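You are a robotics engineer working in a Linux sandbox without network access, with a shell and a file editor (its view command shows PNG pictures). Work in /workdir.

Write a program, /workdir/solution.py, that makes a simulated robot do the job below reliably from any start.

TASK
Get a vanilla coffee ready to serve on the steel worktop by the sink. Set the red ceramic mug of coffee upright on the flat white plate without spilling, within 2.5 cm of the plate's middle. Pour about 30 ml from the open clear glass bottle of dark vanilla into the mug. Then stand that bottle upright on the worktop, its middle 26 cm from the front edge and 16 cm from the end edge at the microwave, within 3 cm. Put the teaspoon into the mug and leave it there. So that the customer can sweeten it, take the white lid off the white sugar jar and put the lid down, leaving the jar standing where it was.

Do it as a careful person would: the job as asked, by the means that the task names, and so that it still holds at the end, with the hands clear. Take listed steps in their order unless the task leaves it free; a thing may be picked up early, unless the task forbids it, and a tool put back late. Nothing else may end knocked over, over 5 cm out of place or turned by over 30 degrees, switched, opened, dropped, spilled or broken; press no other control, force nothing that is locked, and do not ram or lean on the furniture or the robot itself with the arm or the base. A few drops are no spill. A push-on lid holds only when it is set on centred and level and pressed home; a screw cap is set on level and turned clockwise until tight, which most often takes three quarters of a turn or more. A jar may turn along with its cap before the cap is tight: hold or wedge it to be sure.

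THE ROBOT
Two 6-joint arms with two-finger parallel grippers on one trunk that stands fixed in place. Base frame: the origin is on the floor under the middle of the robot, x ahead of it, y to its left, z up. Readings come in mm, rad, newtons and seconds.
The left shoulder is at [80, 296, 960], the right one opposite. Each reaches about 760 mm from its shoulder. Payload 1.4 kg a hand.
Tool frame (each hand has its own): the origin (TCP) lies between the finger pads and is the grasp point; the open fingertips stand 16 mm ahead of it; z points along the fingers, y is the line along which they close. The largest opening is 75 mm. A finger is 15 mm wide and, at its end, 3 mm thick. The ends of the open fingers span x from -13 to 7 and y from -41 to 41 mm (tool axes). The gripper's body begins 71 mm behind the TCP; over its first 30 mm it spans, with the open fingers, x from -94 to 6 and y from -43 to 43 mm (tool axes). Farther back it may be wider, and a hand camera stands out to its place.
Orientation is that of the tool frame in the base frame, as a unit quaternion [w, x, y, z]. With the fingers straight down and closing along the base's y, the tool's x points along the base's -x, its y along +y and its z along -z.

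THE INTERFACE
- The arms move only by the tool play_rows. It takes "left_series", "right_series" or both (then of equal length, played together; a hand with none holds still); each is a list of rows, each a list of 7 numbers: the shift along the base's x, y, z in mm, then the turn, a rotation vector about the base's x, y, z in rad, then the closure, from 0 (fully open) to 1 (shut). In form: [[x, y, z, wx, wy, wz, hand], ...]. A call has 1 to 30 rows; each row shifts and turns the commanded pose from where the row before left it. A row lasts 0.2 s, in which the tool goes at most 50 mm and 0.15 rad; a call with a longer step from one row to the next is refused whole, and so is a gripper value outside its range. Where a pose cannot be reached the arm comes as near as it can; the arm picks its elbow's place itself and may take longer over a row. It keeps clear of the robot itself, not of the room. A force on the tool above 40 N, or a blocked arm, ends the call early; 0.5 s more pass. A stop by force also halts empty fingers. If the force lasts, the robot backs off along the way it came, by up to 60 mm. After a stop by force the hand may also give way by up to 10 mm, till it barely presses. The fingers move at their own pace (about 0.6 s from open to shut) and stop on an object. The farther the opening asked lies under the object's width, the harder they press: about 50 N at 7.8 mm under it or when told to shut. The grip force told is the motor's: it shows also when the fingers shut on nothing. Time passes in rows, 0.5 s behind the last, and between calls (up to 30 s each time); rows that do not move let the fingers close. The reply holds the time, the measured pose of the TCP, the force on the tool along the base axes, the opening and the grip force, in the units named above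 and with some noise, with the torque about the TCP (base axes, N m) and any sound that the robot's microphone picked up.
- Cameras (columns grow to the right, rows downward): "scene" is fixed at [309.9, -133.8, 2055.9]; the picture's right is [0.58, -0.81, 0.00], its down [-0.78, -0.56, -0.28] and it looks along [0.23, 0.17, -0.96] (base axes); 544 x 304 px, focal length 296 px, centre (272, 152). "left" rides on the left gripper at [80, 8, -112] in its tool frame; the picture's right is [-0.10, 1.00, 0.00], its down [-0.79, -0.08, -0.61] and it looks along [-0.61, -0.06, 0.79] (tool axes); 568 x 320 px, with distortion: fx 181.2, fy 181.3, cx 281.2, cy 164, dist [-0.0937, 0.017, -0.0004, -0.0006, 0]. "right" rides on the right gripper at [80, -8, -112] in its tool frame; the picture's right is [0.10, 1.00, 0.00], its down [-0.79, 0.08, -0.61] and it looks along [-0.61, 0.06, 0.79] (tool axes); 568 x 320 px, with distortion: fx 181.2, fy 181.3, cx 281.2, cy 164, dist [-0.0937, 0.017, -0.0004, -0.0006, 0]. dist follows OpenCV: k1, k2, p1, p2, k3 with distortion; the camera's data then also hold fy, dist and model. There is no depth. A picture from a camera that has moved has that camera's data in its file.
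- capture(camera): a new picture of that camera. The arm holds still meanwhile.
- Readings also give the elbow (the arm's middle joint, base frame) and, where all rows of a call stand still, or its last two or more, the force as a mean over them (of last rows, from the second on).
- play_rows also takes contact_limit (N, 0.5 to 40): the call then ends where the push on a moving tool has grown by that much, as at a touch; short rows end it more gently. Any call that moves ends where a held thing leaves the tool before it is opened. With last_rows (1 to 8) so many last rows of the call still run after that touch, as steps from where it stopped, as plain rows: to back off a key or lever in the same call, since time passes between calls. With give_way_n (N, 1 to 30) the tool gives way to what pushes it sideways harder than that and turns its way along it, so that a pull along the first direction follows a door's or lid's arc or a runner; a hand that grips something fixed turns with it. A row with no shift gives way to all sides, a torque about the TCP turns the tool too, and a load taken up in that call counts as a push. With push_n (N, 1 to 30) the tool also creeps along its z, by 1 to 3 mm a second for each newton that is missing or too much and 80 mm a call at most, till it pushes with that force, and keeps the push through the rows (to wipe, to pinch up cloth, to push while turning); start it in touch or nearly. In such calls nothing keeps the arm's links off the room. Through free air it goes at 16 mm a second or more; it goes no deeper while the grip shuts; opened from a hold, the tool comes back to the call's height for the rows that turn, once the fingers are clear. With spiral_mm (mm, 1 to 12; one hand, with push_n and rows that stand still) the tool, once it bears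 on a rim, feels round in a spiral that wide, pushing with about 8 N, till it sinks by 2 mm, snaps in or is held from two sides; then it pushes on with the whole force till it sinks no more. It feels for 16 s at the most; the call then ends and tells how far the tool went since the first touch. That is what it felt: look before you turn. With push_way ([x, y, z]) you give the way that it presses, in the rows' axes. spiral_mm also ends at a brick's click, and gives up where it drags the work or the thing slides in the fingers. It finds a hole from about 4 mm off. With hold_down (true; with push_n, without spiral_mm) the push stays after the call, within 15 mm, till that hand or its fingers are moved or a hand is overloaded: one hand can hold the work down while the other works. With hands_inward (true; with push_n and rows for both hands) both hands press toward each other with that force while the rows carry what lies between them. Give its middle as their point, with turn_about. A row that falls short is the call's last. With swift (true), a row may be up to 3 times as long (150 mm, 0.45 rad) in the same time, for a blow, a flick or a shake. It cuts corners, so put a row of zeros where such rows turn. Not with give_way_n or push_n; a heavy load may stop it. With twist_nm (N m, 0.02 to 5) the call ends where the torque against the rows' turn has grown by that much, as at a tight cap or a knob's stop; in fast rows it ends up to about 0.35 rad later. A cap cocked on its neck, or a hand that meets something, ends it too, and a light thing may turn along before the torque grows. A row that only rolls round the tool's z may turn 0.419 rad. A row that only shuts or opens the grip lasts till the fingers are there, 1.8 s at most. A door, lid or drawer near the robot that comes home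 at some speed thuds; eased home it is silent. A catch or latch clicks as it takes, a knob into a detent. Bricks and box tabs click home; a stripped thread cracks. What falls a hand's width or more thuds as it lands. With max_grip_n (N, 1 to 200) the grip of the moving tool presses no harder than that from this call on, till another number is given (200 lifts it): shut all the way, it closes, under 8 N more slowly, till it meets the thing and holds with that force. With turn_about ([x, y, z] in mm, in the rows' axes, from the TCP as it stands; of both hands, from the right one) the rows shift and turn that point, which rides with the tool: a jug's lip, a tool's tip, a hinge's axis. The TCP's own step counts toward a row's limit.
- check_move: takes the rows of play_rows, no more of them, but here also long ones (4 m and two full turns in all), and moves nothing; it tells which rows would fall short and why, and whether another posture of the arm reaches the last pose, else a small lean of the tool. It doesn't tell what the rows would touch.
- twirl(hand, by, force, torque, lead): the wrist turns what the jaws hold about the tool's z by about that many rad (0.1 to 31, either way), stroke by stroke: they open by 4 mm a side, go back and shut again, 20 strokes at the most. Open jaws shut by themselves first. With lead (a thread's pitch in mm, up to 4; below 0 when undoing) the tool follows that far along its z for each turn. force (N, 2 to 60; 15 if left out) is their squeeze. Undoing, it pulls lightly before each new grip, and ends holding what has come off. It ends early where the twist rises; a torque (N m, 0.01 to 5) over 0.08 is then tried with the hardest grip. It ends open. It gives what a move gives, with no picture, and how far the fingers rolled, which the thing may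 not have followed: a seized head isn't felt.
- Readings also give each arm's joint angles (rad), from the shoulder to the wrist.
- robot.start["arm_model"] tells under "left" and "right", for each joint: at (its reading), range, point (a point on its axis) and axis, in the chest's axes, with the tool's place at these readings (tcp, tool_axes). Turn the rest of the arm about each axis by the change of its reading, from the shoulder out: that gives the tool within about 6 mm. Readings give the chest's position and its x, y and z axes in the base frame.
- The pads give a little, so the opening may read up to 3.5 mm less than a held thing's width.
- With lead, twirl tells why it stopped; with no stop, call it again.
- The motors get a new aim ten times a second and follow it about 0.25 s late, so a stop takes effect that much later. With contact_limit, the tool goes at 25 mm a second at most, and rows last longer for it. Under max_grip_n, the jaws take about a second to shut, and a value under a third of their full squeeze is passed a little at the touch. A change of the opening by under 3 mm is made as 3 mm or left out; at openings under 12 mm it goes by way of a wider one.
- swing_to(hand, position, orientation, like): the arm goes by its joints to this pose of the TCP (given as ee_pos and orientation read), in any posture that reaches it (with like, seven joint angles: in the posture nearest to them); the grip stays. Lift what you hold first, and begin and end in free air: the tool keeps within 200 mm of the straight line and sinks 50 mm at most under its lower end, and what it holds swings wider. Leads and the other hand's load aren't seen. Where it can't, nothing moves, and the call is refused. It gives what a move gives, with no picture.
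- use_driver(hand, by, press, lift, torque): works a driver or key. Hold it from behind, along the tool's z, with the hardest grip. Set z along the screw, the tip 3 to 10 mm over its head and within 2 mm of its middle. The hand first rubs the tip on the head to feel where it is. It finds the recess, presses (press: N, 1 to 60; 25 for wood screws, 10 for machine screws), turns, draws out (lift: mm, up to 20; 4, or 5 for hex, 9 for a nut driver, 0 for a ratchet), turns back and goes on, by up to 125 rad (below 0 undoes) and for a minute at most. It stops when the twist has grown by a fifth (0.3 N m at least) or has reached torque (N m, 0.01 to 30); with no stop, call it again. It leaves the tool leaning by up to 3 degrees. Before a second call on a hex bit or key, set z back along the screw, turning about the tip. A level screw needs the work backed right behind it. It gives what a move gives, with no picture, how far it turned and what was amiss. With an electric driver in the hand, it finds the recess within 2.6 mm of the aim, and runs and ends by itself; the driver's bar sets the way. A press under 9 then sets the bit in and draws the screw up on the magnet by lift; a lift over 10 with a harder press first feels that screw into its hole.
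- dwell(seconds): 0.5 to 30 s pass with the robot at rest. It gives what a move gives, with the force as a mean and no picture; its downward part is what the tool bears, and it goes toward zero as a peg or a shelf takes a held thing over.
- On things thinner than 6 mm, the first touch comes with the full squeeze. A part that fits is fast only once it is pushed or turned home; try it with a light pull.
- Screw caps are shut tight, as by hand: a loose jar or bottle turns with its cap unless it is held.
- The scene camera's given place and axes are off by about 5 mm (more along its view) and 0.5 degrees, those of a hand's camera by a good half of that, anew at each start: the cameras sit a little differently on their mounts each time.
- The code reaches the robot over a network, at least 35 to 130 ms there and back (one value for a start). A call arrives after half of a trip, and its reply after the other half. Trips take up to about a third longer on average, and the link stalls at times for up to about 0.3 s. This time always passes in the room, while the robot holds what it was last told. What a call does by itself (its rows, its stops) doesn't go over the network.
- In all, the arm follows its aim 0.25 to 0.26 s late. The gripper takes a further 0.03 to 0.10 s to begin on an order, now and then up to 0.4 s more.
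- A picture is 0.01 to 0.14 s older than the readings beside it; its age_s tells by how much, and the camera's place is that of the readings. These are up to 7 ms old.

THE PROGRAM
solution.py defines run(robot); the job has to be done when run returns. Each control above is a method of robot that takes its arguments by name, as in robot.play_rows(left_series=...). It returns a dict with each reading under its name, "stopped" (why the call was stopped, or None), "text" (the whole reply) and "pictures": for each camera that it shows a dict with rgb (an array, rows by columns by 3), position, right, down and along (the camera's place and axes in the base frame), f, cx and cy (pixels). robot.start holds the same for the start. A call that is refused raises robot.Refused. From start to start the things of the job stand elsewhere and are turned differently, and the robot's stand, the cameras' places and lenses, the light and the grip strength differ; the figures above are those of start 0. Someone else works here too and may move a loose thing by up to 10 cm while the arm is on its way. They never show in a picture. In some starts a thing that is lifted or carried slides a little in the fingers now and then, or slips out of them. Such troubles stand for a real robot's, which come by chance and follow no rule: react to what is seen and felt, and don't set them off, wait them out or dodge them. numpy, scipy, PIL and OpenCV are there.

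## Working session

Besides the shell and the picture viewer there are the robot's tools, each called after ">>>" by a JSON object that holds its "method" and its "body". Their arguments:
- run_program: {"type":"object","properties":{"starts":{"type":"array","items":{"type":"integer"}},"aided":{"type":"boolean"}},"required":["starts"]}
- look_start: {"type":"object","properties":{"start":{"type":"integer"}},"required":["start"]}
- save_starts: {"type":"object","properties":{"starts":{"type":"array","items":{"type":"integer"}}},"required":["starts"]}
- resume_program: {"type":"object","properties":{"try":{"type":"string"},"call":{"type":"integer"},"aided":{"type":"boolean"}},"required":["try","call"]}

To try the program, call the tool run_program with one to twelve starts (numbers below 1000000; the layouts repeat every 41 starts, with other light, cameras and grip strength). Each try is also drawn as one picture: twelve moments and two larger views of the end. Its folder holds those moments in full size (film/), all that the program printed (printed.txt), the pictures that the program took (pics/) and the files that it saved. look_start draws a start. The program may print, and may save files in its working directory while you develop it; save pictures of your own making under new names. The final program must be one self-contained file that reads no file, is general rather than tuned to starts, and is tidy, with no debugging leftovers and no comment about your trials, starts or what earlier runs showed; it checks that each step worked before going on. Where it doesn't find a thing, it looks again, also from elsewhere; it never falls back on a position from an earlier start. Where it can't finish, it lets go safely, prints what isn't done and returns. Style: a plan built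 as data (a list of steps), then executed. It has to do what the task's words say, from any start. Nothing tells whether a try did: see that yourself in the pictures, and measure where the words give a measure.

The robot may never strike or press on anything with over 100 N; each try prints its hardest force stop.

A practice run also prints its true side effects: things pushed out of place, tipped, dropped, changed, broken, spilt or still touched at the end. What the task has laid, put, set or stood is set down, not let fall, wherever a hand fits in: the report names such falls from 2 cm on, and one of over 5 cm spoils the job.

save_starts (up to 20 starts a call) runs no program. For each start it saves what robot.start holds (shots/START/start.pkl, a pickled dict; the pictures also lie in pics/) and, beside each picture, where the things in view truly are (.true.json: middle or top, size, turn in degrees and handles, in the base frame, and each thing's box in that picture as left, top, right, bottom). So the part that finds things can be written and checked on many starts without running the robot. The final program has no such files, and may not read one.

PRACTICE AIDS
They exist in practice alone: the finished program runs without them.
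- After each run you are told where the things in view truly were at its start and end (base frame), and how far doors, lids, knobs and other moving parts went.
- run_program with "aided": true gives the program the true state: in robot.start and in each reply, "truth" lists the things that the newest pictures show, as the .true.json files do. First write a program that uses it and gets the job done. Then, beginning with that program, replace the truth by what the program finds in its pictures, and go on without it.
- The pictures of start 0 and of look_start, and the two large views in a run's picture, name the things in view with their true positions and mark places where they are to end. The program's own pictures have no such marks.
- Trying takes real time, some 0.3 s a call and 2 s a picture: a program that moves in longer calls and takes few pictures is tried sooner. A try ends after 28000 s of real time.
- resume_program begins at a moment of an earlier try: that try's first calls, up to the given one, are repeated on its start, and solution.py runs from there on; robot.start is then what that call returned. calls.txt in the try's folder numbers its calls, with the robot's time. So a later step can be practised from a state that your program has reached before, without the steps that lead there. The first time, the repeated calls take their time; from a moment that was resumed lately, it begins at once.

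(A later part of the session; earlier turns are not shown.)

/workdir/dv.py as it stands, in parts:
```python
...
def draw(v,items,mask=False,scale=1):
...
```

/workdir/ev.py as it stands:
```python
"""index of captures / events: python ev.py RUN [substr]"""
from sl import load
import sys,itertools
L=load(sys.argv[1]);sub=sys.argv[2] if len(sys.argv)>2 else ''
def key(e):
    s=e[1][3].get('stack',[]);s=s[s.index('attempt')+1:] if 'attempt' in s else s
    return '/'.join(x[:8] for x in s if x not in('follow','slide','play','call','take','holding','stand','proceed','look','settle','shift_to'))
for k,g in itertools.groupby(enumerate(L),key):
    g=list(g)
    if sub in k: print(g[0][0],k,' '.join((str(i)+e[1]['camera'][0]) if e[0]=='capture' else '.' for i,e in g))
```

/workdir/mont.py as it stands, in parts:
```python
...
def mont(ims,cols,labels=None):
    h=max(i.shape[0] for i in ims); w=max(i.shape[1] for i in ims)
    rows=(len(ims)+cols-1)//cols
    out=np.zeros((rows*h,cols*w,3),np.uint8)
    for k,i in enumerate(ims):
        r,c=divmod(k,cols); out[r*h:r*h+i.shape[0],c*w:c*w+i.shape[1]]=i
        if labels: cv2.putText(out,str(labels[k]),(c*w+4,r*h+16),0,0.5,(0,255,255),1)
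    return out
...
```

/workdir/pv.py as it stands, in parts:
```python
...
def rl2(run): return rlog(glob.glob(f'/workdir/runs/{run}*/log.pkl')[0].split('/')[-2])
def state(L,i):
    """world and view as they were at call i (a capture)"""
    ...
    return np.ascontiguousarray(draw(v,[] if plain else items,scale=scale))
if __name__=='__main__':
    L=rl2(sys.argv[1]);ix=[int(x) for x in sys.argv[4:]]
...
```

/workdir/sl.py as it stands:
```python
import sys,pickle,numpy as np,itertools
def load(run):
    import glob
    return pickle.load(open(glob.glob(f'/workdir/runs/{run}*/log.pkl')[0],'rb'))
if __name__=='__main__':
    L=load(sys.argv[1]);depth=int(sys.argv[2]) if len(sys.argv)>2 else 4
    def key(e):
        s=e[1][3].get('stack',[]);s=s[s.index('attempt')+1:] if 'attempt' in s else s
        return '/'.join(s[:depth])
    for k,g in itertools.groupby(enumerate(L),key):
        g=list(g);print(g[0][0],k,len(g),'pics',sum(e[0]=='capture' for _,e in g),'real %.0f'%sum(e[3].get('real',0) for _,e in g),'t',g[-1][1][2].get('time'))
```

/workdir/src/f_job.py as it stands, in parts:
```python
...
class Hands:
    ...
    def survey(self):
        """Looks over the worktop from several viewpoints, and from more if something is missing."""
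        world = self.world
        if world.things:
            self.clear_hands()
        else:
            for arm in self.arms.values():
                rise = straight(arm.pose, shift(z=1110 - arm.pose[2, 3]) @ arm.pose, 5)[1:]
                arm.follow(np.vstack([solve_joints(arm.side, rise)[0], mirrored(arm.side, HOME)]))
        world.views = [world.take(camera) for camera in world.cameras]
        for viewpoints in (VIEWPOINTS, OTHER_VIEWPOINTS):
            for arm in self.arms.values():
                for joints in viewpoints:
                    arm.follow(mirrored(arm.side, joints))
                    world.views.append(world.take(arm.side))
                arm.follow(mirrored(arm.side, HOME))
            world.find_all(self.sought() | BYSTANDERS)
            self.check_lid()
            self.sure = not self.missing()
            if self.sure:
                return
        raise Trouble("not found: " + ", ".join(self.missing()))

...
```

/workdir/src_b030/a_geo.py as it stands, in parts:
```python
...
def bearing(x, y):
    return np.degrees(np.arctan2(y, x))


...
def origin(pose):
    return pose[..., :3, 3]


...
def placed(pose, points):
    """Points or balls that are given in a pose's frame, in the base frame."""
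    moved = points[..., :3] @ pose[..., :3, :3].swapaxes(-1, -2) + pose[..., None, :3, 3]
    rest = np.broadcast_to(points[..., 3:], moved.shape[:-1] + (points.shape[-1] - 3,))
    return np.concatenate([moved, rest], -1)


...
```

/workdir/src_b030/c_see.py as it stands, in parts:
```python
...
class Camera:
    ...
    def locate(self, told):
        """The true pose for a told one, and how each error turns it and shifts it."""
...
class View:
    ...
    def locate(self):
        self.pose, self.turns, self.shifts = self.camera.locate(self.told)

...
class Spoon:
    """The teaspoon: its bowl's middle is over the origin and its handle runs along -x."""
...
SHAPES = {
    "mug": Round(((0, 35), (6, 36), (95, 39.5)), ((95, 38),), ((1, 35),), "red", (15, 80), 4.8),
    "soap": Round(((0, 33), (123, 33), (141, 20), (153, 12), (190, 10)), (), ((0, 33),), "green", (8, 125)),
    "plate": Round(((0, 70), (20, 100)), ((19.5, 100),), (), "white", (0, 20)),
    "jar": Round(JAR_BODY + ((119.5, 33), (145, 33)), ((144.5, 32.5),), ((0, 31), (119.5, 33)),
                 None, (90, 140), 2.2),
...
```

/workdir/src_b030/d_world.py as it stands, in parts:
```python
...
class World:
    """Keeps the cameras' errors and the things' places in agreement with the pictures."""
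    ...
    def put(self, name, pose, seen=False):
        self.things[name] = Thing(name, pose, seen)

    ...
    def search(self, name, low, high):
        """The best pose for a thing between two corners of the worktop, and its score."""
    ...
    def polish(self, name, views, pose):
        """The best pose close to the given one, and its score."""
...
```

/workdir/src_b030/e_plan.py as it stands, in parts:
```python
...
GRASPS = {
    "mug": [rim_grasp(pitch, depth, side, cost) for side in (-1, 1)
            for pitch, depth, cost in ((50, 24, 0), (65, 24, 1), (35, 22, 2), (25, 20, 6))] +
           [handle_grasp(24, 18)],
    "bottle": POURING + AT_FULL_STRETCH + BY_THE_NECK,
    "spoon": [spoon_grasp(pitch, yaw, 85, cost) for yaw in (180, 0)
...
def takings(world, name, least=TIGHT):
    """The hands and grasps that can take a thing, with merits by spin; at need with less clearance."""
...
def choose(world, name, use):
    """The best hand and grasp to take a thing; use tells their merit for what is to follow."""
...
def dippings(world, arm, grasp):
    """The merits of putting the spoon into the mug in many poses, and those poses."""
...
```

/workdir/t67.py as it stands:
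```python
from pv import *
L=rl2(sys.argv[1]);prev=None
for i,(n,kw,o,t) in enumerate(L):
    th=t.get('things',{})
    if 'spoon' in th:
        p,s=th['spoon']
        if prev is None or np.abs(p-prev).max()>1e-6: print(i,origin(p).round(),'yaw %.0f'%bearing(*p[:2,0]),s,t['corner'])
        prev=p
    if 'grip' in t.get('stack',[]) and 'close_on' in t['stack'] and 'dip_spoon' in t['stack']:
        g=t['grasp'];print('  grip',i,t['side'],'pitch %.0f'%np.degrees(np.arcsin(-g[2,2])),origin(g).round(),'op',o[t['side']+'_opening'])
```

>>> {"method": "run_program", "body": {"starts": [1672,2051,2054,2057,2060,2063,2066,2068,2069,2073,2075,2079]}}

```text
start 1672: the program ran to its end; ended at 335 s after 217 calls; force stops 0; side effects: none; picture: runs/032_start1672/film.png
truly, at the start (base frame, mm): mug middle [629.0, -344.0, 957.0], turned 90.0 degrees; side plate middle [616.0, -124.0, 920.0], turned -102.0 degrees; vanilla bottle middle [728.0, 119.0, 987.0], turned 81.0 degrees; left back counter worktop top [662.0, -27.0, 910.0], turned -90.0 degrees; teaspoon middle [425.0, -225.0, 917.0], turned 43.0 degrees; sugar jar middle [436.0, 1.0, 978.0], turned -80.0 degrees; brown vanilla cap middle [500.0, 280.0, 918.0], turned 90.0 degrees; microwave timer dial middle [530.0, 497.0, 948.0], turned to 0.0 degrees (shut 0.0, open 300.0); white sugar lid middle [436.0, 1.0, 1044.0], turned -80.0 degrees
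truly, at the end (base frame, mm): mug middle [620.0, -112.0, 964.0], turned 116.0 degrees; side plate middle [616.0, -124.0, 920.0], turned -102.0 degrees; vanilla bottle middle [613.0, 187.0, 987.0], turned 81.0 degrees; left back counter worktop top [662.0, -27.0, 910.0], turned -90.0 degrees; teaspoon middle [645.0, -121.0, 985.0], turned -168.0 degrees; sugar jar middle [434.0, 2.0, 978.0], turned -80.0 degrees; white sugar lid middle [441.0, 137.0, 925.0], turned -20.0 degrees; brown vanilla cap middle [500.0, 280.0, 918.0], turned 90.0 degrees; microwave power dial middle [530.0, 497.0, 1045.0], turned to 180.0 degrees (shut 0.0, open 180.0); microwave timer dial middle [530.0, 497.0, 948.0], turned to 0.0 degrees (shut 0.0, open 300.0)
truly, parts that move: microwave timer dial turns from 0 (shut) to 300 (open) degrees: 0 at the start, 0 to 0 on the way, 0 at the end; microwave power dial turns from 0 (shut) to 180 (open) degrees: 180 at the start, 180 to 180 on the way, 180 at the end; washing-up liquid pump slides from 0 (shut) to 14 (open) mm: -0 at the start, -0 to -0 on the way, -0 at the end; tap spout turns from 0 (shut) to 60 (open) degrees: 0 at the start, 0 to 0 on the way, 0 at the end; back counter cupboard door turns from 0 (shut) to 94 (open) degrees: 0 at the start, 0 to 0 on the way, 0 at the end
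All is done.
calls 218 real 1086 cpu 50

start 2051: the program ran to its end; ended at 566 s after 327 calls; force stops 0; side effects: none; picture: runs/032_start2051/film.png
truly, at the start (base frame, mm): mug middle [536.0, -268.0, 957.0], turned 90.0 degrees; side plate middle [530.0, -42.0, 920.0], turned 90.0 degrees; vanilla bottle middle [669.0, 230.0, 987.0], turned 53.0 degrees; left back counter worktop top [612.0, -27.0, 910.0], turned -90.0 degrees; teaspoon middle [346.0, -144.0, 917.0], turned -101.0 degrees; sugar jar middle [463.0, 185.0, 978.0], turned 46.0 degrees; brown vanilla cap middle [450.0, 280.0, 918.0], turned 90.0 degrees; white sugar lid middle [463.0, 185.0, 1044.0], turned 46.0 degrees; microwave power dial middle [480.0, 497.0, 1045.0], turned to 180.0 degrees (shut 0.0, open 180.0); microwave timer dial middle [480.0, 497.0, 948.0], turned to 0.0 degrees (shut 0.0, open 300.0)
truly, at the end (base frame, mm): mug middle [534.0, -31.0, 964.0], turned 111.0 degrees; side plate middle [530.0, -42.0, 920.0], turned 90.0 degrees; vanilla bottle middle [547.0, 191.0, 987.0], turned 75.0 degrees; left back counter worktop top [612.0, -27.0, 910.0], turned -90.0 degrees; teaspoon middle [557.0, -39.0, 985.0], turned -149.0 degrees; sugar jar middle [467.0, 189.0, 978.0], turned 49.0 degrees; white sugar lid middle [351.0, 256.0, 925.0], turned 170.0 degrees; microwave power dial middle [480.0, 497.0, 1045.0], turned to 180.0 degrees (shut 0.0, open 180.0); brown vanilla cap middle [450.0, 280.0, 918.0], turned 90.0 degrees; microwave timer dial middle [480.0, 497.0, 948.0], turned to 0.0 degrees (shut 0.0, open 300.0)
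truly, parts that move: microwave power dial turns from 0 (shut) to 180 (open) degrees: 180 at the start, 180 to 180 on the way, 180 at the end; microwave timer dial turns from 0 (shut) to 300 (open) degrees: 0 at the start, 0 to 0 on the way, 0 at the end; washing-up liquid pump slides from 0 (shut) to 14 (open) mm: -0 at the start, -0 to -0 on the way, -0 at the end
Trouble (pour 30 ml of vanilla into the mug): nothing more arrives in the mug; the bottle may have turned in the fingers
All is done.
calls 328 real 2172 cpu 104

start 2054: the program ran to its end; ended at 415 s after 254 calls; force stops 0; side effects: none; picture: runs/032_start2054/film.png
truly, at the start (base frame, mm): mug middle [566.0, -180.0, 957.0], turned 90.0 degrees; side plate middle [680.0, 16.0, 920.0], turned 90.0 degrees; vanilla bottle middle [765.0, 177.0, 987.0], turned 63.0 degrees; left back counter worktop top [762.0, 123.0, 910.0], turned -90.0 degrees; teaspoon middle [534.0, -10.0, 917.0], turned -87.0 degrees; sugar jar middle [577.0, 259.0, 978.0], turned 117.0 degrees; brown vanilla cap middle [600.0, 430.0, 918.0], turned 90.0 degrees; white sugar lid middle [577.0, 259.0, 1044.0], turned 117.0 degrees; back counter cupboard door middle [501.0, 178.0, 515.0], turned to 0.0 degrees (shut 0.0, open 94.0); microwave timer dial middle [630.0, 647.0, 948.0], turned to 0.0 degrees (shut 0.0, open 300.0)
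truly, at the end (base frame, mm): mug middle [676.0, 28.0, 964.0], turned 64.0 degrees; side plate middle [680.0, 16.0, 920.0], turned 90.0 degrees; vanilla bottle middle [715.0, 350.0, 987.0], turned 51.0 degrees; left back counter worktop top [762.0, 123.0, 910.0], turned -90.0 degrees; teaspoon middle [681.0, 23.0, 985.0], turned -154.0 degrees; sugar jar middle [578.0, 255.0, 978.0], turned 116.0 degrees
truly, parts that move: back counter cupboard door turns from 0 (shut) to 94 (open) degrees: 0 at the start, 0 to 0 on the way, 0 at the end; microwave timer dial turns from 0 (shut) to 300 (open) degrees: 0 at the start, 0 to 0 on the way, 0 at the end; washing-up liquid pump slides from 0 (shut) to 14 (open) mm: -0 at the start, -0 to -0 on the way, -0 at the end; microwave power dial turns from 0 (shut) to 180 (open) degrees: 180 at the start, 180 to 180 on the way, 180 at the end
All is done.
calls 255 real 1531 cpu 48

start 2057: the program ran to its end; ended at 505 s after 285 calls; force stops 0; side effects: none; picture: runs/032_start2057/film.png
truly, at the start (base frame, mm): mug middle [536.0, -214.0, 957.0], turned 90.0 degrees; side plate middle [530.0, -38.0, 920.0], turned 90.0 degrees; vanilla bottle middle [594.0, 115.0, 987.0], turned 107.0 degrees; left back counter worktop top [612.0, -27.0, 910.0], turned -90.0 degrees; teaspoon middle [396.0, -219.0, 917.0], turned 115.0 degrees; sugar jar middle [400.0, 183.0, 978.0], turned -19.0 degrees; white sugar lid middle [400.0, 183.0, 1044.0], turned -19.0 degrees; brown vanilla cap middle [450.0, 280.0, 918.0], turned 90.0 degrees; microwave power dial middle [480.0, 497.0, 1045.0], turned to 180.0 degrees (shut 0.0, open 180.0); microwave timer dial middle [480.0, 497.0, 948.0], turned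 to 0.0 degrees (shut 0.0, open 300.0)
truly, at the end (base frame, mm): mug middle [529.0, -27.0, 964.0], turned 117.0 degrees; side plate middle [530.0, -38.0, 920.0], turned 90.0 degrees; vanilla bottle middle [571.0, 198.0, 987.0], turned 153.0 degrees; left back counter worktop top [612.0, -27.0, 910.0], turned -90.0 degrees; teaspoon middle [550.0, -33.0, 984.0], turned -149.0 degrees; sugar jar middle [408.0, 177.0, 978.0], turned -17.0 degrees; white sugar lid middle [390.0, -280.0, 925.0], turned -175.0 degrees; microwave power dial middle [480.0, 497.0, 1045.0], turned to 180.0 degrees (shut 0.0, open 180.0); brown vanilla cap middle [450.0, 280.0, 918.0], turned 90.0 degrees; microwave timer dial middle [480.0, 497.0, 948.0], turned to 0.0 degrees (shut 0.0, open 300.0)
truly, parts that move: microwave power dial turns from 0 (shut) to 180 (open) degrees: 180 at the start, 180 to 180 on the way, 180 at the end; microwave timer dial turns from 0 (shut) to 300 (open) degrees: 0 at the start, 0 to 0 on the way, 0 at the end; washing-up liquid pump slides from 0 (shut) to 14 (open) mm: -0 at the start, -0 to -0 on the way, -0 at the end
Trouble (take the lid off the sugar jar): the jar has slid in the fingers
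All is done.
calls 286 real 1798 cpu 80

start 2060: the program ran to its end; ended at 493 s after 272 calls; force stops 0; side effects: none; picture: runs/032_start2060/film.png
truly, at the start (base frame, mm): mug middle [646.0, -323.0, 957.0], turned 90.0 degrees; side plate middle [619.0, -140.0, 920.0], turned 90.0 degrees; vanilla bottle middle [794.0, 73.0, 987.0], turned -176.0 degrees; left back counter worktop top [662.0, -77.0, 910.0], turned -90.0 degrees; teaspoon middle [463.0, -331.0, 917.0], turned -74.0 degrees; sugar jar middle [444.0, 3.0, 978.0], turned 0.0 degrees; brown vanilla cap middle [500.0, 230.0, 918.0], turned 90.0 degrees; microwave timer dial middle [530.0, 446.0, 948.0], turned to 0.0 degrees (shut 0.0, open 300.0); white sugar lid middle [444.0, 3.0, 1044.0], turned 0.0 degrees; microwave power dial middle [530.0, 446.0, 1045.0], turned to 180.0 degrees (shut 0.0, open 180.0); back counter cupboard door middle [401.0, -22.0, 515.0], turned to 0.0 degrees (shut 0.0, open 94.0)
truly, at the end (base frame, mm): mug middle [619.0, -127.0, 964.0], turned 118.0 degrees; side plate middle [619.0, -140.0, 920.0], turned 90.0 degrees; vanilla bottle middle [605.0, 142.0, 987.0], turned 159.0 degrees; left back counter worktop top [662.0, -77.0, 910.0], turned -90.0 degrees; teaspoon middle [648.0, -135.0, 987.0], turned -165.0 degrees; sugar jar middle [442.0, 2.0, 978.0], turned 0.0 degrees; microwave power dial middle [530.0, 446.0, 1045.0], turned to 180.0 degrees (shut 0.0, open 180.0); brown vanilla cap middle [500.0, 230.0, 918.0], turned 90.0 degrees; microwave timer dial middle [530.0, 446.0, 948.0], turned to 0.0 degrees (shut 0.0, open 300.0); white sugar lid middle [475.0, 119.0, 925.0], turned 58.0 degrees
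truly, parts that move: microwave timer dial turns from 0 (shut) to 300 (open) degrees: 0 at the start, 0 to 0 on the way, 0 at the end; microwave power dial turns from 0 (shut) to 180 (open) degrees: 180 at the start, 180 to 180 on the way, 180 at the end; back counter cupboard door turns from 0 (shut) to 94 (open) degrees: 0 at the start, 0 to 0 on the way, 0 at the end; washing-up liquid pump slides from 0 (shut) to 14 (open) mm: -0 at the start, -0 to -0 on the way, -0 at the end
Trouble (set the mug on the plate): the mug has slid in the fingers
Trouble (pour 30 ml of vanilla into the mug): the left arm was stopped: stopped in row 10 (left hand): the held thing left the tool; the commanded pose is now the measured one
All is done.
calls 273 real 1505 cpu 95

start 2063: the program ran to its end; ended at 304 s after 199 calls; force stops 0; side effects: none; picture: runs/032_start2063/film.png
truly, at the start (base frame, mm): mug middle [681.0, -295.0, 957.0], turned 90.0 degrees; side plate middle [637.0, -40.0, 920.0], turned 90.0 degrees; vanilla bottle middle [682.0, 149.0, 987.0], turned -133.0 degrees; left back counter worktop top [662.0, 23.0, 910.0], turned -90.0 degrees; teaspoon middle [415.0, -187.0, 917.0], turned -64.0 degrees; sugar jar middle [448.0, 131.0, 978.0], turned 100.0 degrees; brown vanilla cap middle [500.0, 330.0, 918.0], turned 90.0 degrees; white sugar lid middle [448.0, 131.0, 1044.0], turned 100.0 degrees; microwave timer dial middle [530.0, 547.0, 948.0], turned to 0.0 degrees (shut 0.0, open 300.0); microwave power dial middle [530.0, 547.0, 1045.0], turned to 180.0 degrees (shut 0.0, open 180.0); back counter cupboard door middle [401.0, 78.0, 515.0], turned to 0.0 degrees (shut 0.0, open 94.0)
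truly, at the end (base frame, mm): mug middle [636.0, -31.0, 964.0], turned 117.0 degrees; side plate middle [637.0, -40.0, 920.0], turned 90.0 degrees; vanilla bottle middle [607.0, 232.0, 987.0], turned -125.0 degrees; left back counter worktop top [662.0, 23.0, 910.0], turned -90.0 degrees; teaspoon middle [661.0, -40.0, 985.0], turned -149.0 degrees; sugar jar middle [447.0, 130.0, 978.0], turned 99.0 degrees; brown vanilla cap middle [500.0, 330.0, 918.0], turned 90.0 degrees; microwave power dial middle [530.0, 547.0, 1045.0], turned to 180.0 degrees (shut 0.0, open 180.0); white sugar lid middle [437.0, -30.0, 925.0], turned 137.0 degrees; microwave timer dial middle [530.0, 547.0, 948.0], turned to 0.0 degrees (shut 0.0, open 300.0)
truly, parts that move: microwave timer dial turns from 0 (shut) to 300 (open) degrees: 0 at the start, 0 to 0 on the way, 0 at the end; microwave power dial turns from 0 (shut) to 180 (open) degrees: 180 at the start, 180 to 180 on the way, 180 at the end; back counter cupboard door turns from 0 (shut) to 94 (open) degrees: 0 at the start, 0 to 0 on the way, 0 at the end; tap spout turns from 0 (shut) to 60 (open) degrees: 0 at the start, 0 to 0 on the way, 0 at the end; washing-up liquid pump slides from 0 (shut) to 14 (open) mm: -0 at the start, -0 to -0 on the way, -0 at the end; tap lever turns from 0 (shut) to 40 (open) degrees: -0 at the start, -0 to -0 on the way, -0 at the end
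All is done.
calls 200 real 1083 cpu 48

start 2066: the program ran to its end; ended at 523 s after 329 calls; force stops 0; side effects: none; picture: runs/032_start2066/film.png
truly, at the start (base frame, mm): mug middle [491.0, -265.0, 957.0], turned 90.0 degrees; side plate middle [580.0, -93.0, 920.0], turned 90.0 degrees; vanilla bottle middle [595.0, 91.0, 987.0], turned 152.0 degrees; left back counter worktop top [662.0, 23.0, 910.0], turned -90.0 degrees; teaspoon middle [386.0, -153.0, 917.0], turned -114.0 degrees; sugar jar middle [431.0, -23.0, 978.0], turned 0.0 degrees; brown vanilla cap middle [500.0, 330.0, 918.0], turned 90.0 degrees; white sugar lid middle [431.0, -23.0, 1044.0], turned 0.0 degrees; microwave timer dial middle [530.0, 547.0, 948.0], turned to 0.0 degrees (shut 0.0, open 300.0); microwave power dial middle [530.0, 547.0, 1045.0], turned to 180.0 degrees (shut 0.0, open 180.0); back counter cupboard door middle [401.0, 78.0, 515.0], turned to 0.0 degrees (shut 0.0, open 94.0)
truly, at the end (base frame, mm): mug middle [573.0, -86.0, 964.0], turned 68.0 degrees; side plate middle [580.0, -93.0, 920.0], turned 90.0 degrees; vanilla bottle middle [619.0, 232.0, 987.0], turned 179.0 degrees; left back counter worktop top [662.0, 23.0, 910.0], turned -90.0 degrees; teaspoon middle [580.0, -96.0, 984.0], turned -169.0 degrees; sugar jar middle [427.0, -25.0, 978.0], turned 2.0 degrees; white sugar lid middle [437.0, -199.0, 925.0], turned -58.0 degrees; brown vanilla cap middle [500.0, 330.0, 918.0], turned 90.0 degrees; microwave power dial middle [530.0, 547.0, 1045.0], turned to 180.0 degrees (shut 0.0, open 180.0); microwave timer dial middle [530.0, 547.0, 948.0], turned to 0.0 degrees (shut 0.0, open 300.0)
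truly, parts that move: microwave timer dial turns from 0 (shut) to 300 (open) degrees: 0 at the start, 0 to 0 on the way, 0 at the end; microwave power dial turns from 0 (shut) to 180 (open) degrees: 180 at the start, 180 to 180 on the way, 180 at the end; back counter cupboard door turns from 0 (shut) to 94 (open) degrees: 0 at the start, 0 to 0 on the way, 0 at the end; washing-up liquid pump slides from 0 (shut) to 14 (open) mm: -0 at the start, -0 to -0 on the way, -0 at the end
Trouble (put the teaspoon into the mug): the fingers have missed the spoon
Trouble (put the teaspoon into the mug): the fingers have missed the spoon
All is done.
calls 330 real 1764 cpu 98

start 2068: the program ran to its end; ended at 378 s after 234 calls; force stops 0; side effects: none; picture: runs/032_start2068/film.png
truly, at the start (base frame, mm): mug middle [604.0, -125.0, 957.0], turned 90.0 degrees; side plate middle [580.0, 64.0, 920.0], turned 90.0 degrees; vanilla bottle middle [696.0, 383.0, 987.0], turned 141.0 degrees; left back counter worktop top [662.0, 223.0, 910.0], turned -90.0 degrees; teaspoon middle [364.0, 8.0, 917.0], turned -89.0 degrees; sugar jar middle [396.0, 155.0, 978.0], turned -158.0 degrees; brown vanilla cap middle [500.0, 530.0, 918.0], turned 90.0 degrees; white sugar lid middle [396.0, 155.0, 1044.0], turned -158.0 degrees; back counter cupboard door middle [401.0, 278.0, 515.0], turned to 0.0 degrees (shut 0.0, open 94.0); plug middle [896.0, -260.0, 926.0], turned -90.0 degrees; microwave timer dial middle [530.0, 746.0, 948.0], turned to 0.0 degrees (shut 0.0, open 300.0); left back counter sink cupboard door middle [401.0, -238.0, 443.0], turned to 0.0 degrees (shut 0.0, open 94.0)
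truly, at the end (base frame, mm): mug middle [579.0, 72.0, 964.0], turned 70.0 degrees; side plate middle [580.0, 64.0, 920.0], turned 90.0 degrees; vanilla bottle middle [619.0, 438.0, 987.0], turned 150.0 degrees; left back counter worktop top [662.0, 223.0, 910.0], turned -90.0 degrees; teaspoon middle [586.0, 61.0, 983.0], turned -149.0 degrees; sugar jar middle [397.0, 156.0, 978.0], turned -158.0 degrees; white sugar lid middle [479.0, 269.0, 925.0], turned -89.0 degrees; brown vanilla cap middle [500.0, 530.0, 918.0], turned 90.0 degrees
truly, parts that move: back counter cupboard door turns from 0 (shut) to 94 (open) degrees: 0 at the start, 0 to 0 on the way, 0 at the end; microwave timer dial turns from 0 (shut) to 300 (open) degrees: 0 at the start, 0 to 0 on the way, 0 at the end; left back counter sink cupboard door turns from 0 (shut) to 94 (open) degrees: 0 at the start, 0 to 0 on the way, 0 at the end; tap spout turns from 0 (shut) to 60 (open) degrees: 0 at the start, 0 to 0 on the way, 0 at the end; washing-up liquid pump slides from 0 (shut) to 14 (open) mm: -0 at the start, -0 to -0 on the way, -0 at the end; tap lever turns from 0 (shut) to 40 (open) degrees: -0 at the start, -0 to -0 on the way, -0 at the end; microwave power dial turns from 0 (shut) to 180 (open) degrees: 180 at the start, 180 to 180 on the way, 180 at the end
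All is done.
calls 235 real 1247 cpu 52

start 2069: the program ran to its end; ended at 362 s after 228 calls; force stops 0; side effects: none; picture: runs/032_start2069/film.png
truly, at the start (base frame, mm): mug middle [596.0, -321.0, 957.0], turned 90.0 degrees; side plate middle [617.0, -90.0, 920.0], turned 90.0 degrees; vanilla bottle middle [703.0, 220.0, 987.0], turned -108.0 degrees; left back counter worktop top [612.0, -27.0, 910.0], turned -90.0 degrees; teaspoon middle [398.0, -165.0, 917.0], turned -20.0 degrees; sugar jar middle [450.0, 190.0, 978.0], turned -19.0 degrees; white sugar lid middle [450.0, 190.0, 1044.0], turned -19.0 degrees; brown vanilla cap middle [450.0, 280.0, 918.0], turned 90.0 degrees; microwave power dial middle [480.0, 497.0, 1045.0], turned to 180.0 degrees (shut 0.0, open 180.0); microwave timer dial middle [480.0, 497.0, 948.0], turned to 0.0 degrees (shut 0.0, open 300.0)
truly, at the end (base frame, mm): mug middle [619.0, -82.0, 964.0], turned 103.0 degrees; side plate middle [617.0, -90.0, 920.0], turned 90.0 degrees; vanilla bottle middle [567.0, 179.0, 987.0], turned -148.0 degrees; left back counter worktop top [612.0, -27.0, 910.0], turned -90.0 degrees; teaspoon middle [643.0, -96.0, 986.0], turned -164.0 degrees; sugar jar middle [450.0, 190.0, 978.0], turned -19.0 degrees; microwave power dial middle [480.0, 497.0, 1045.0], turned to 180.0 degrees (shut 0.0, open 180.0); brown vanilla cap middle [450.0, 280.0, 918.0], turned 90.0 degrees; microwave timer dial middle [480.0, 497.0, 948.0], turned to 0.0 degrees (shut 0.0, open 300.0); white sugar lid middle [390.0, 75.0, 925.0], turned 13.0 degrees
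truly, parts that move: microwave power dial turns from 0 (shut) to 180 (open) degrees: 180 at the start, 180 to 180 on the way, 180 at the end; microwave timer dial turns from 0 (shut) to 300 (open) degrees: 0 at the start, 0 to 0 on the way, 0 at the end; washing-up liquid pump slides from 0 (shut) to 14 (open) mm: -0 at the start, -0 to -0 on the way, -0 at the end; tap spout turns from 0 (shut) to 60 (open) degrees: 0 at the start, 0 to 0 on the way, 0 at the end; microwave door turns from 0 (shut) to 100 (open) degrees: 0 at the start, 0 to 0 on the way, 0 at the end
All is done.
calls 229 real 1377 cpu 55

start 2073: the program ran to its end; ended at 493 s after 294 calls; force stops 0; side effects: none; picture: runs/032_start2073/film.png
truly, at the start (base frame, mm): mug middle [681.0, -395.0, 957.0], turned 90.0 degrees; side plate middle [561.0, -190.0, 920.0], turned 90.0 degrees; vanilla bottle middle [683.0, 29.0, 987.0], turned 158.0 degrees; left back counter worktop top [612.0, -128.0, 910.0], turned -90.0 degrees; teaspoon middle [342.0, -157.0, 917.0], turned 107.0 degrees; sugar jar middle [466.0, -2.0, 978.0], turned 176.0 degrees; brown vanilla cap middle [450.0, 180.0, 918.0], turned 90.0 degrees; white sugar lid middle [466.0, -2.0, 1044.0], turned 176.0 degrees; microwave door middle [508.0, 626.0, 992.0], turned to 0.0 degrees (shut 0.0, open 100.0)
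truly, at the end (base frame, mm): mug middle [559.0, -182.0, 964.0], turned 131.0 degrees; side plate middle [561.0, -190.0, 920.0], turned 90.0 degrees; vanilla bottle middle [570.0, 81.0, 987.0], turned 119.0 degrees; left back counter worktop top [612.0, -128.0, 910.0], turned -90.0 degrees; teaspoon middle [591.0, -188.0, 987.0], turned -159.0 degrees; sugar jar middle [472.0, 1.0, 978.0], turned 178.0 degrees; microwave power dial middle [480.0, 396.0, 1045.0], turned to 180.0 degrees (shut 0.0, open 180.0); microwave timer dial middle [480.0, 396.0, 948.0], turned to 0.0 degrees (shut 0.0, open 300.0); white sugar lid middle [394.0, 130.0, 925.0], turned -47.0 degrees; brown vanilla cap middle [450.0, 180.0, 918.0], turned 90.0 degrees
truly, parts that move: microwave door turns from 0 (shut) to 100 (open) degrees: 0 at the start, 0 to 0 on the way, 0 at the end; microwave power dial turns from 0 (shut) to 180 (open) degrees: 180 at the start, 180 to 180 on the way, 180 at the end; microwave timer dial turns from 0 (shut) to 300 (open) degrees: 0 at the start, 0 to 0 on the way, 0 at the end; washing-up liquid pump slides from 0 (shut) to 14 (open) mm: -0 at the start, -0 to -0 on the way, -0 at the end; tap spout turns from 0 (shut) to 60 (open) degrees: 0 at the start, 0 to 0 on the way, 0 at the end
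Trouble (set the mug on the plate): the right arm was stopped: stopped in row 9 (right hand): the held thing left the tool; the commanded pose is now the measured one
All is done.
calls 295 real 1885 cpu 86

start 2075: the program ran to its end; ended at 925 s after 529 calls; force stops 0; side effects: none; picture: runs/032_start2075/film.png
truly, at the start (base frame, mm): mug middle [471.0, -434.0, 958.0], turned 90.0 degrees; side plate middle [580.0, -234.0, 920.0], turned 90.0 degrees; vanilla bottle middle [773.0, 10.0, 987.0], turned 103.0 degrees; left back counter worktop top [662.0, -77.0, 910.0], turned -90.0 degrees; teaspoon middle [420.0, -294.0, 917.0], turned -180.0 degrees; sugar jar middle [408.0, -188.0, 978.0], turned -166.0 degrees; brown vanilla cap middle [500.0, 230.0, 918.0], turned 90.0 degrees; microwave timer dial middle [530.0, 446.0, 948.0], turned to 0.0 degrees (shut 0.0, open 300.0); microwave power dial middle [530.0, 446.0, 1045.0], turned to 180.0 degrees (shut 0.0, open 180.0)
truly, at the end (base frame, mm): mug middle [575.0, -229.0, 964.0], turned 117.0 degrees; side plate middle [580.0, -234.0, 920.0], turned 90.0 degrees; vanilla bottle middle [610.0, 136.0, 987.0], turned 117.0 degrees; left back counter worktop top [662.0, -77.0, 910.0], turned -90.0 degrees; teaspoon middle [413.0, -413.0, 917.0], turned 119.0 degrees; sugar jar middle [407.0, -185.0, 978.0], turned -165.0 degrees; white sugar lid middle [450.0, -366.0, 925.0], turned 119.0 degrees; microwave power dial middle [530.0, 446.0, 1045.0], turned to 180.0 degrees (shut 0.0, open 180.0); brown vanilla cap middle [500.0, 230.0, 918.0], turned 90.0 degrees; microwave timer dial middle [530.0, 446.0, 948.0], turned to 0.0 degrees (shut 0.0, open 300.0)
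truly, parts that move: microwave timer dial turns from 0 (shut) to 300 (open) degrees: 0 at the start, 0 to 0 on the way, 0 at the end; microwave power dial turns from 0 (shut) to 180 (open) degrees: 180 at the start, 180 to 180 on the way, 180 at the end; washing-up liquid pump slides from 0 (shut) to 14 (open) mm: -0 at the start, -0 to -0 on the way, -0 at the end; microwave door turns from 0 (shut) to 100 (open) degrees: 0 at the start, 0 to 0 on the way, 0 at the end
Trouble (put the teaspoon into the mug): the fingers have missed the spoon
Trouble (put the teaspoon into the mug): no hand can take the spoon
Trouble (put the teaspoon into the mug): no hand can take the spoon
Trouble (put the teaspoon into the mug): no hand can take the spoon
Trouble (put the teaspoon into the mug): no hand can take the spoon
Trouble (put the teaspoon into the mug): no hand can take the spoon
Trouble (put the teaspoon into the mug): the fingers have missed the spoon
Trouble (put the teaspoon into the mug): the fingers have missed the spoon
Trouble (put the teaspoon into the mug): no hand can take the spoon
Trouble (put the teaspoon into the mug): the spoon is not in sight
Trouble (put the teaspoon into the mug): no hand can take the spoon
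Trouble (put the teaspoon into the mug): no hand can take the spoon
Trouble (put the teaspoon into the mug): no hand can take the spoon
Trouble (put the teaspoon into the mug): no hand can take the spoon
Not done: put the teaspoon into the mug
calls 530 real 3552 cpu 343

start 2079: the program ran to its end; ended at 659 s after 379 calls; force stops 0; side effects: none; picture: runs/032_start2079/film.png
truly, at the start (base frame, mm): mug middle [533.0, -275.0, 957.0], turned 90.0 degrees; side plate middle [698.0, -47.0, 920.0], turned 88.0 degrees; vanilla bottle middle [662.0, 146.0, 987.0], turned -17.0 degrees; left back counter worktop top [662.0, 23.0, 910.0], turned -90.0 degrees; teaspoon middle [490.0, -66.0, 917.0], turned 43.0 degrees; sugar jar middle [491.0, 88.0, 978.0], turned -41.0 degrees; brown vanilla cap middle [500.0, 330.0, 918.0], turned 90.0 degrees; white sugar lid middle [491.0, 88.0, 1044.0], turned -41.0 degrees; microwave timer dial middle [530.0, 547.0, 948.0], turned to 0.0 degrees (shut 0.0, open 300.0); microwave power dial middle [530.0, 547.0, 1045.0], turned to 180.0 degrees (shut 0.0, open 180.0); back counter cupboard door middle [401.0, 78.0, 515.0], turned to 0.0 degrees (shut 0.0, open 94.0)
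truly, at the end (base frame, mm): mug middle [681.0, -40.0, 964.0], turned 83.0 degrees; side plate middle [698.0, -47.0, 920.0], turned 88.0 degrees; vanilla bottle middle [605.0, 235.0, 987.0], turned 58.0 degrees; left back counter worktop top [662.0, 23.0, 910.0], turned -90.0 degrees; teaspoon middle [700.0, -53.0, 987.0], turned -165.0 degrees; sugar jar middle [491.0, 88.0, 978.0], turned -44.0 degrees; white sugar lid middle [439.0, 187.0, 925.0], turned 18.0 degrees; brown vanilla cap middle [500.0, 330.0, 918.0], turned 90.0 degrees; microwave power dial middle [530.0, 547.0, 1045.0], turned to 180.0 degrees (shut 0.0, open 180.0); microwave timer dial middle [530.0, 547.0, 948.0], turned to 0.0 degrees (shut 0.0, open 300.0)
truly, parts that move: microwave timer dial turns from 0 (shut) to 300 (open) degrees: 0 at the start, 0 to 0 on the way, 0 at the end; microwave power dial turns from 0 (shut) to 180 (open) degrees: 180 at the start, 180 to 180 on the way, 180 at the end; back counter cupboard door turns from 0 (shut) to 94 (open) degrees: 0 at the start, 0 to 0 on the way, 0 at the end; washing-up liquid pump slides from 0 (shut) to 14 (open) mm: -0 at the start, -0 to -0 on the way, -0 at the end
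Trouble (pour 30 ml of vanilla into the mug): the bottle has slid in the fingers
Trouble (pour 30 ml of vanilla into the mug): the bottle has slid in the fingers
All is done.
calls 380 real 2281 cpu 124
```

```bash
cd /workdir && python t67.py 032_start2075 | cut -c1-120; python ev.py 032_start2075 | cut -c1-110 | awk '$1>100 && $1<260'; python t78.py 032 | cut -c1-150
```

```text
16 [ 361. -296.  910.] yaw -179 True [336. 296.]
  grip 177 right pitch 42 [-81.  -0.  16.] op 8.0
183 [ 396. -304.  910.] yaw 144 False [336. 296.]
189 [ 393. -297.  910.] yaw 142 True [336. 296.]
  grip 201 right pitch 70 [-104.    0.   17.] op 0.0
210 [ 369. -366.  910.] yaw 120 True [336. 296.]
223 [887. 258. 910.] yaw 105 True [336. 296.]
240 [888. 259. 910.] yaw 105 True [338. 296.]
257 [890. 258. 910.] yaw 104 True [338. 296.]
274 [893. 260. 910.] yaw 103 True [338. 296.]
291 [887. 255. 910.] yaw 106 True [336. 298.]
308 [485. 229. 910.] yaw -31 True [336. 296.]
  grip 324 left pitch 70 [-81.   0.  17.] op 0.0
346 [485. 229. 910.] yaw -30 True [338. 298.]
  grip 362 left pitch 70 [-81.   0.  17.] op 0.0
384 [890. 257. 910.] yaw 104 True [338. 296.]
401 [485. 230. 910.] yaw -31 True [336. 298.]
418 [486. 229. 910.] yaw -34 True [336. 298.]
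431 [887. 255. 910.] yaw 105 True [336. 296.]
448 [889. 255. 910.] yaw 105 True [338. 296.]
465 [887. 259. 910.] yaw 105 True [338. 296.]
482 [889. 255. 910.] yaw 105 True [338. 296.]
107 pour/held_wal 107r
108 pour/travel . 109l 110s . 112l 113s . 115l 116s
117 pour/dose 117l . 119l . . 122l . . 125l . . 128l . . 131l . . 134l . 136l
137 pour/dose/check_bo/held_wal 137r
138 pour/dose . . . . 142l
143 pour/dose/check_bo/held_wal 143r
144 pour/dose . . . . 148l
149 pour/dose/check_bo/held_wal 149r
150 review/park/travel . .
152 review 152s 153l 154r
155 stand_bo/set_down/lower/carry . .
157 stand_bo/set_down/lower/carry/steady .
158 stand_bo/set_down/lower/touch_do . .
160 stand_bo/set_down/let_go/relax .
161 stand_bo/set_down/let_go/grip .
162 stand_bo/set_down/let_go .
163 review/park/travel .
164 review 164s 165l 166r
167 dip_spoo 167s
168 dip_spoo/pick/close_on/travel . 169r . 171r . 173r
174 dip_spoo/pick/close_on .
175 dip_spoo/pick/close_on/touch_do . .
177 dip_spoo/pick/close_on/grip .
178 dip_spoo/pick/lift .
179 dip_spoo/set_down/lower/carry .
180 dip_spoo/set_down/lower/touch_do . .
182 dip_spoo/set_down/let_go/relax .
183 dip_spoo/set_down/let_go/grip .
184 dip_spoo/set_down/let_go .
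185 dip_spoo/review/park/travel .
186 dip_spoo/review 186s 187l 188r
189 dip_spoo/pick/close_on/travel . 190r . 192r . 194r 195s 196l
197 dip_spoo/pick/close_on .
198 dip_spoo/pick/close_on/touch_do . . .
201 dip_spoo/pick/close_on/grip .
202 dip_spoo/pick/close_on/relax .
203 review/park/let_go/relax .
204 review/park/let_go/grip .
205 review/park/let_go .
206 review/park/travel .
207 review 207s 208l 209r
210 survey 210s 211l 212r . 214l . 216l . . 219r . 221r .
223 dip_spoo 223s
224 review 224s 225l 226r
227 survey 227s 228l 229r . 231l . 233l . . 236r . 238r .
240 dip_spoo 240s
241 review 241s 242l 243r
244 survey 244s 245l 246r . 248l . 250l . . 253r . 255r .
257 dip_spoo 257s
258 review 258s 259l 260r
032 1672 F  6 l pop1 jump [ 6  1 34] end [ 1 -4 43] n1 
032 2051 F -6 l pop1 jump [0 0 0] end [ 1  0 43] n1 
032 2054 F -9 r pop1 jump [ 6 -4 37] end [ 1 -1 47] n1 
032 2057 F  6 r pop1 jump [ 4 -1 17] end [ 3 -2 43] n1 193:steady 7>6
032 2060 F  9 l pop1 jump [ 5  2 40] end [-1  2 44] n1 
032 2063 F  6 l pop1 jump [ 7  2 27] end [ 2 -2 43] n1 
032 2066 F  6 r pop1 jump [ 6  0 22] end [ 4  5 42] n1 
032 2068 F  6 l pop1 jump [ 5  2 23] end [ 0 -1 44] n1 
032 2069 F  6 l pop1 jump [ 1  0 18] end [ 1 -3 43] n1 
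032 2073 F -6 l pop1 jump [0 0 0] end [ 0  0 44] n1 
032 2075 F -9 r pop0 jump [ 4 -1 13] end [ 1  0 41] n1 96:steady 9>7
032 2079 F  6 l pop1 jump [ 8  1 32] end [ 2 -3 42] n1 92:steady 13>12
```

View /workdir/runs/032_start2075/film.png

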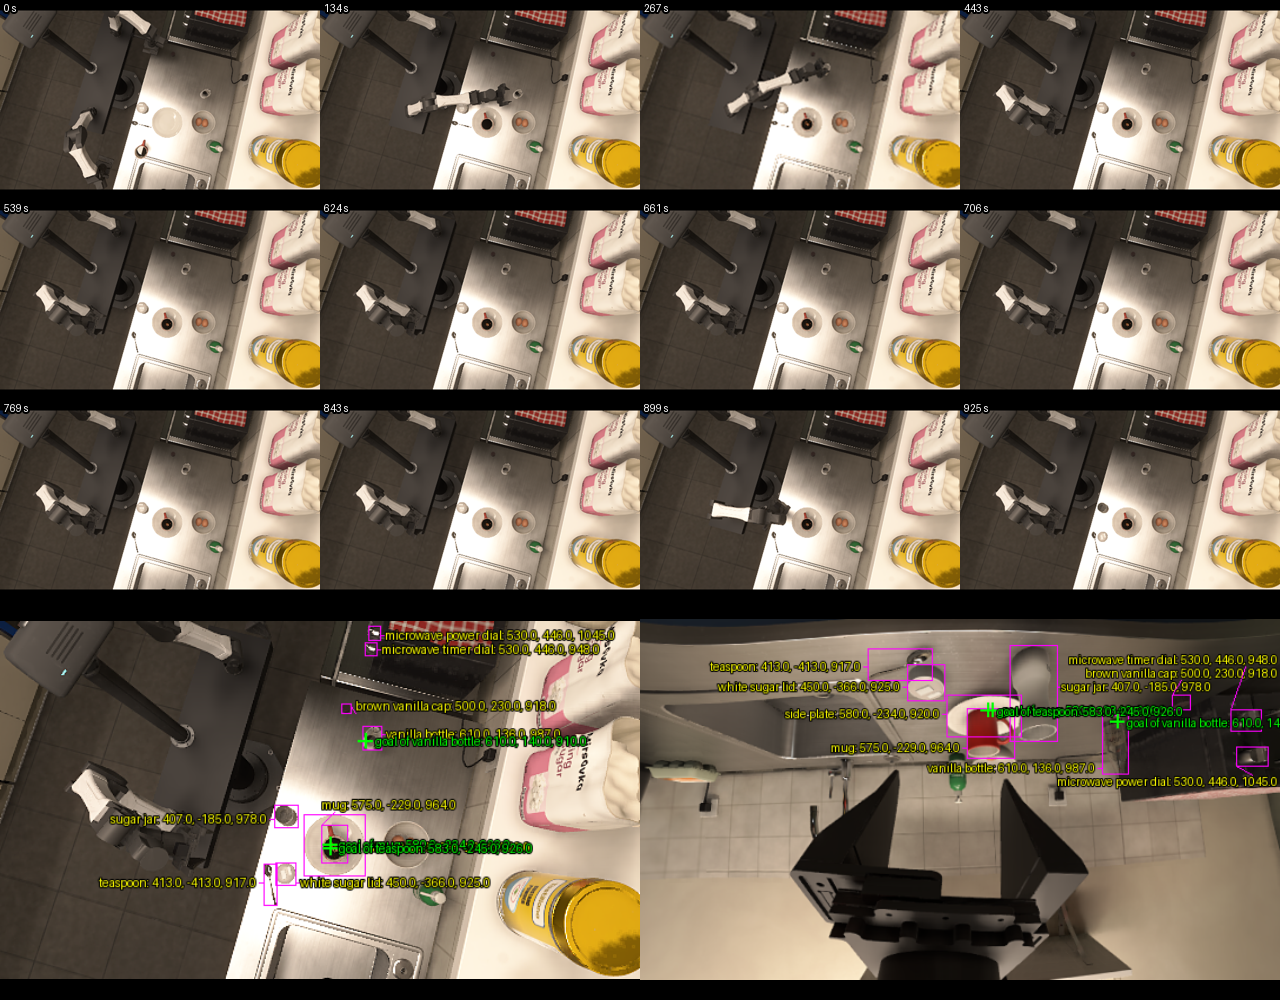

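```bash
cd /workdir && cat > t81.py <<'EOF'
from pv import *
def world_at(L,ix,at):
    """world with the views ix and the state of call at"""
    w,_=state(L,at);views=[]
    for i in ix:
        w2,v=state(L,i);v.camera=w.cameras[v.camera.name];v.locate();views.append(v)
    w.views=views
    return w
def surveys(L):
    out=[];cur=[]
    for i,e in enumerate(L):
        s=e[3].get('stack',[])
        if 'survey' in s and 'clear_hands' not in s:
            if e[0]=='capture': cur.append(i)
        elif cur: out.append((cur,i));cur=[]
    return out
if __name__=='__main__':
    L=rl2('032_start2075');ix,at=surveys(L)[1];print(ix,at)
    w=world_at(L,ix,at);w.things.pop('spoon');cap=w.things.pop('cap');print('cap',origin(cap.pose),cap.seen)
    P=L[210][3]['things']['spoon'][0]
    def show(t,r): print(t,origin(r[0]),bearing(*r[0][:2,0]).round(),'%.2f'%r[1], placed(r[0],Spoon.edge[[-1]]))
    show('polish',w.polish('spoon',w.views,P));show('search',w.search('spoon',w.corner+(0,-850),w.corner+(610,0)))
    on=World.on_worktop;World.on_worktop=lambda s,x,y,m:on(s,x,y,m if m>0 else -40)
    r=w.polish('spoon',w.views,P);show('polish',r);show('search',w.search('spoon',w.corner+(0,-850),w.corner+(610,0)))
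    World.on_worktop=on
    w.things['cap']=cap;w.put('spoon',r[0],True)
    use=cache(lambda arm,grasp:dippings(w,arm,grasp)[0].max())
    print([(round(m.max()),a.side,GRASPS['spoon'].index(g)) for m,a,g in takings(w,'spoon')],choose(w,'spoon',use).merit)
    ims=[np.ascontiguousarray(draw(v,[(SHAPES['spoon'],r[0])],scale=1)) for v in w.views]
    cv2.imwrite('v/a.png',mont(ims,3,ix))
EOF
python t81.py
```

```text
[210, 211, 212, 214, 216, 219, 221] 223
cap [485.1 227.9 910. ] True
polish [ 370.6 -364.7  910. ] 119.0 0.43 [[ 426.3 -468.7  912. ]]
search [885.3 256.7 910. ] 103.0 0.51 [[910.7 141.4 912. ]]
polish [ 374.9 -373.4  910. ] 118.0 0.54 [[ 429.1 -478.2  912. ]]
search [ 553.  -491.6  910. ] -3.0 0.57 [[ 435.3 -483.4  912. ]]
[(10, 'right', 0), (15, 'right', 1), (12, 'right', 2), (13, 'right', 3), (15, 'right', 4)] 9.846625389798223
```

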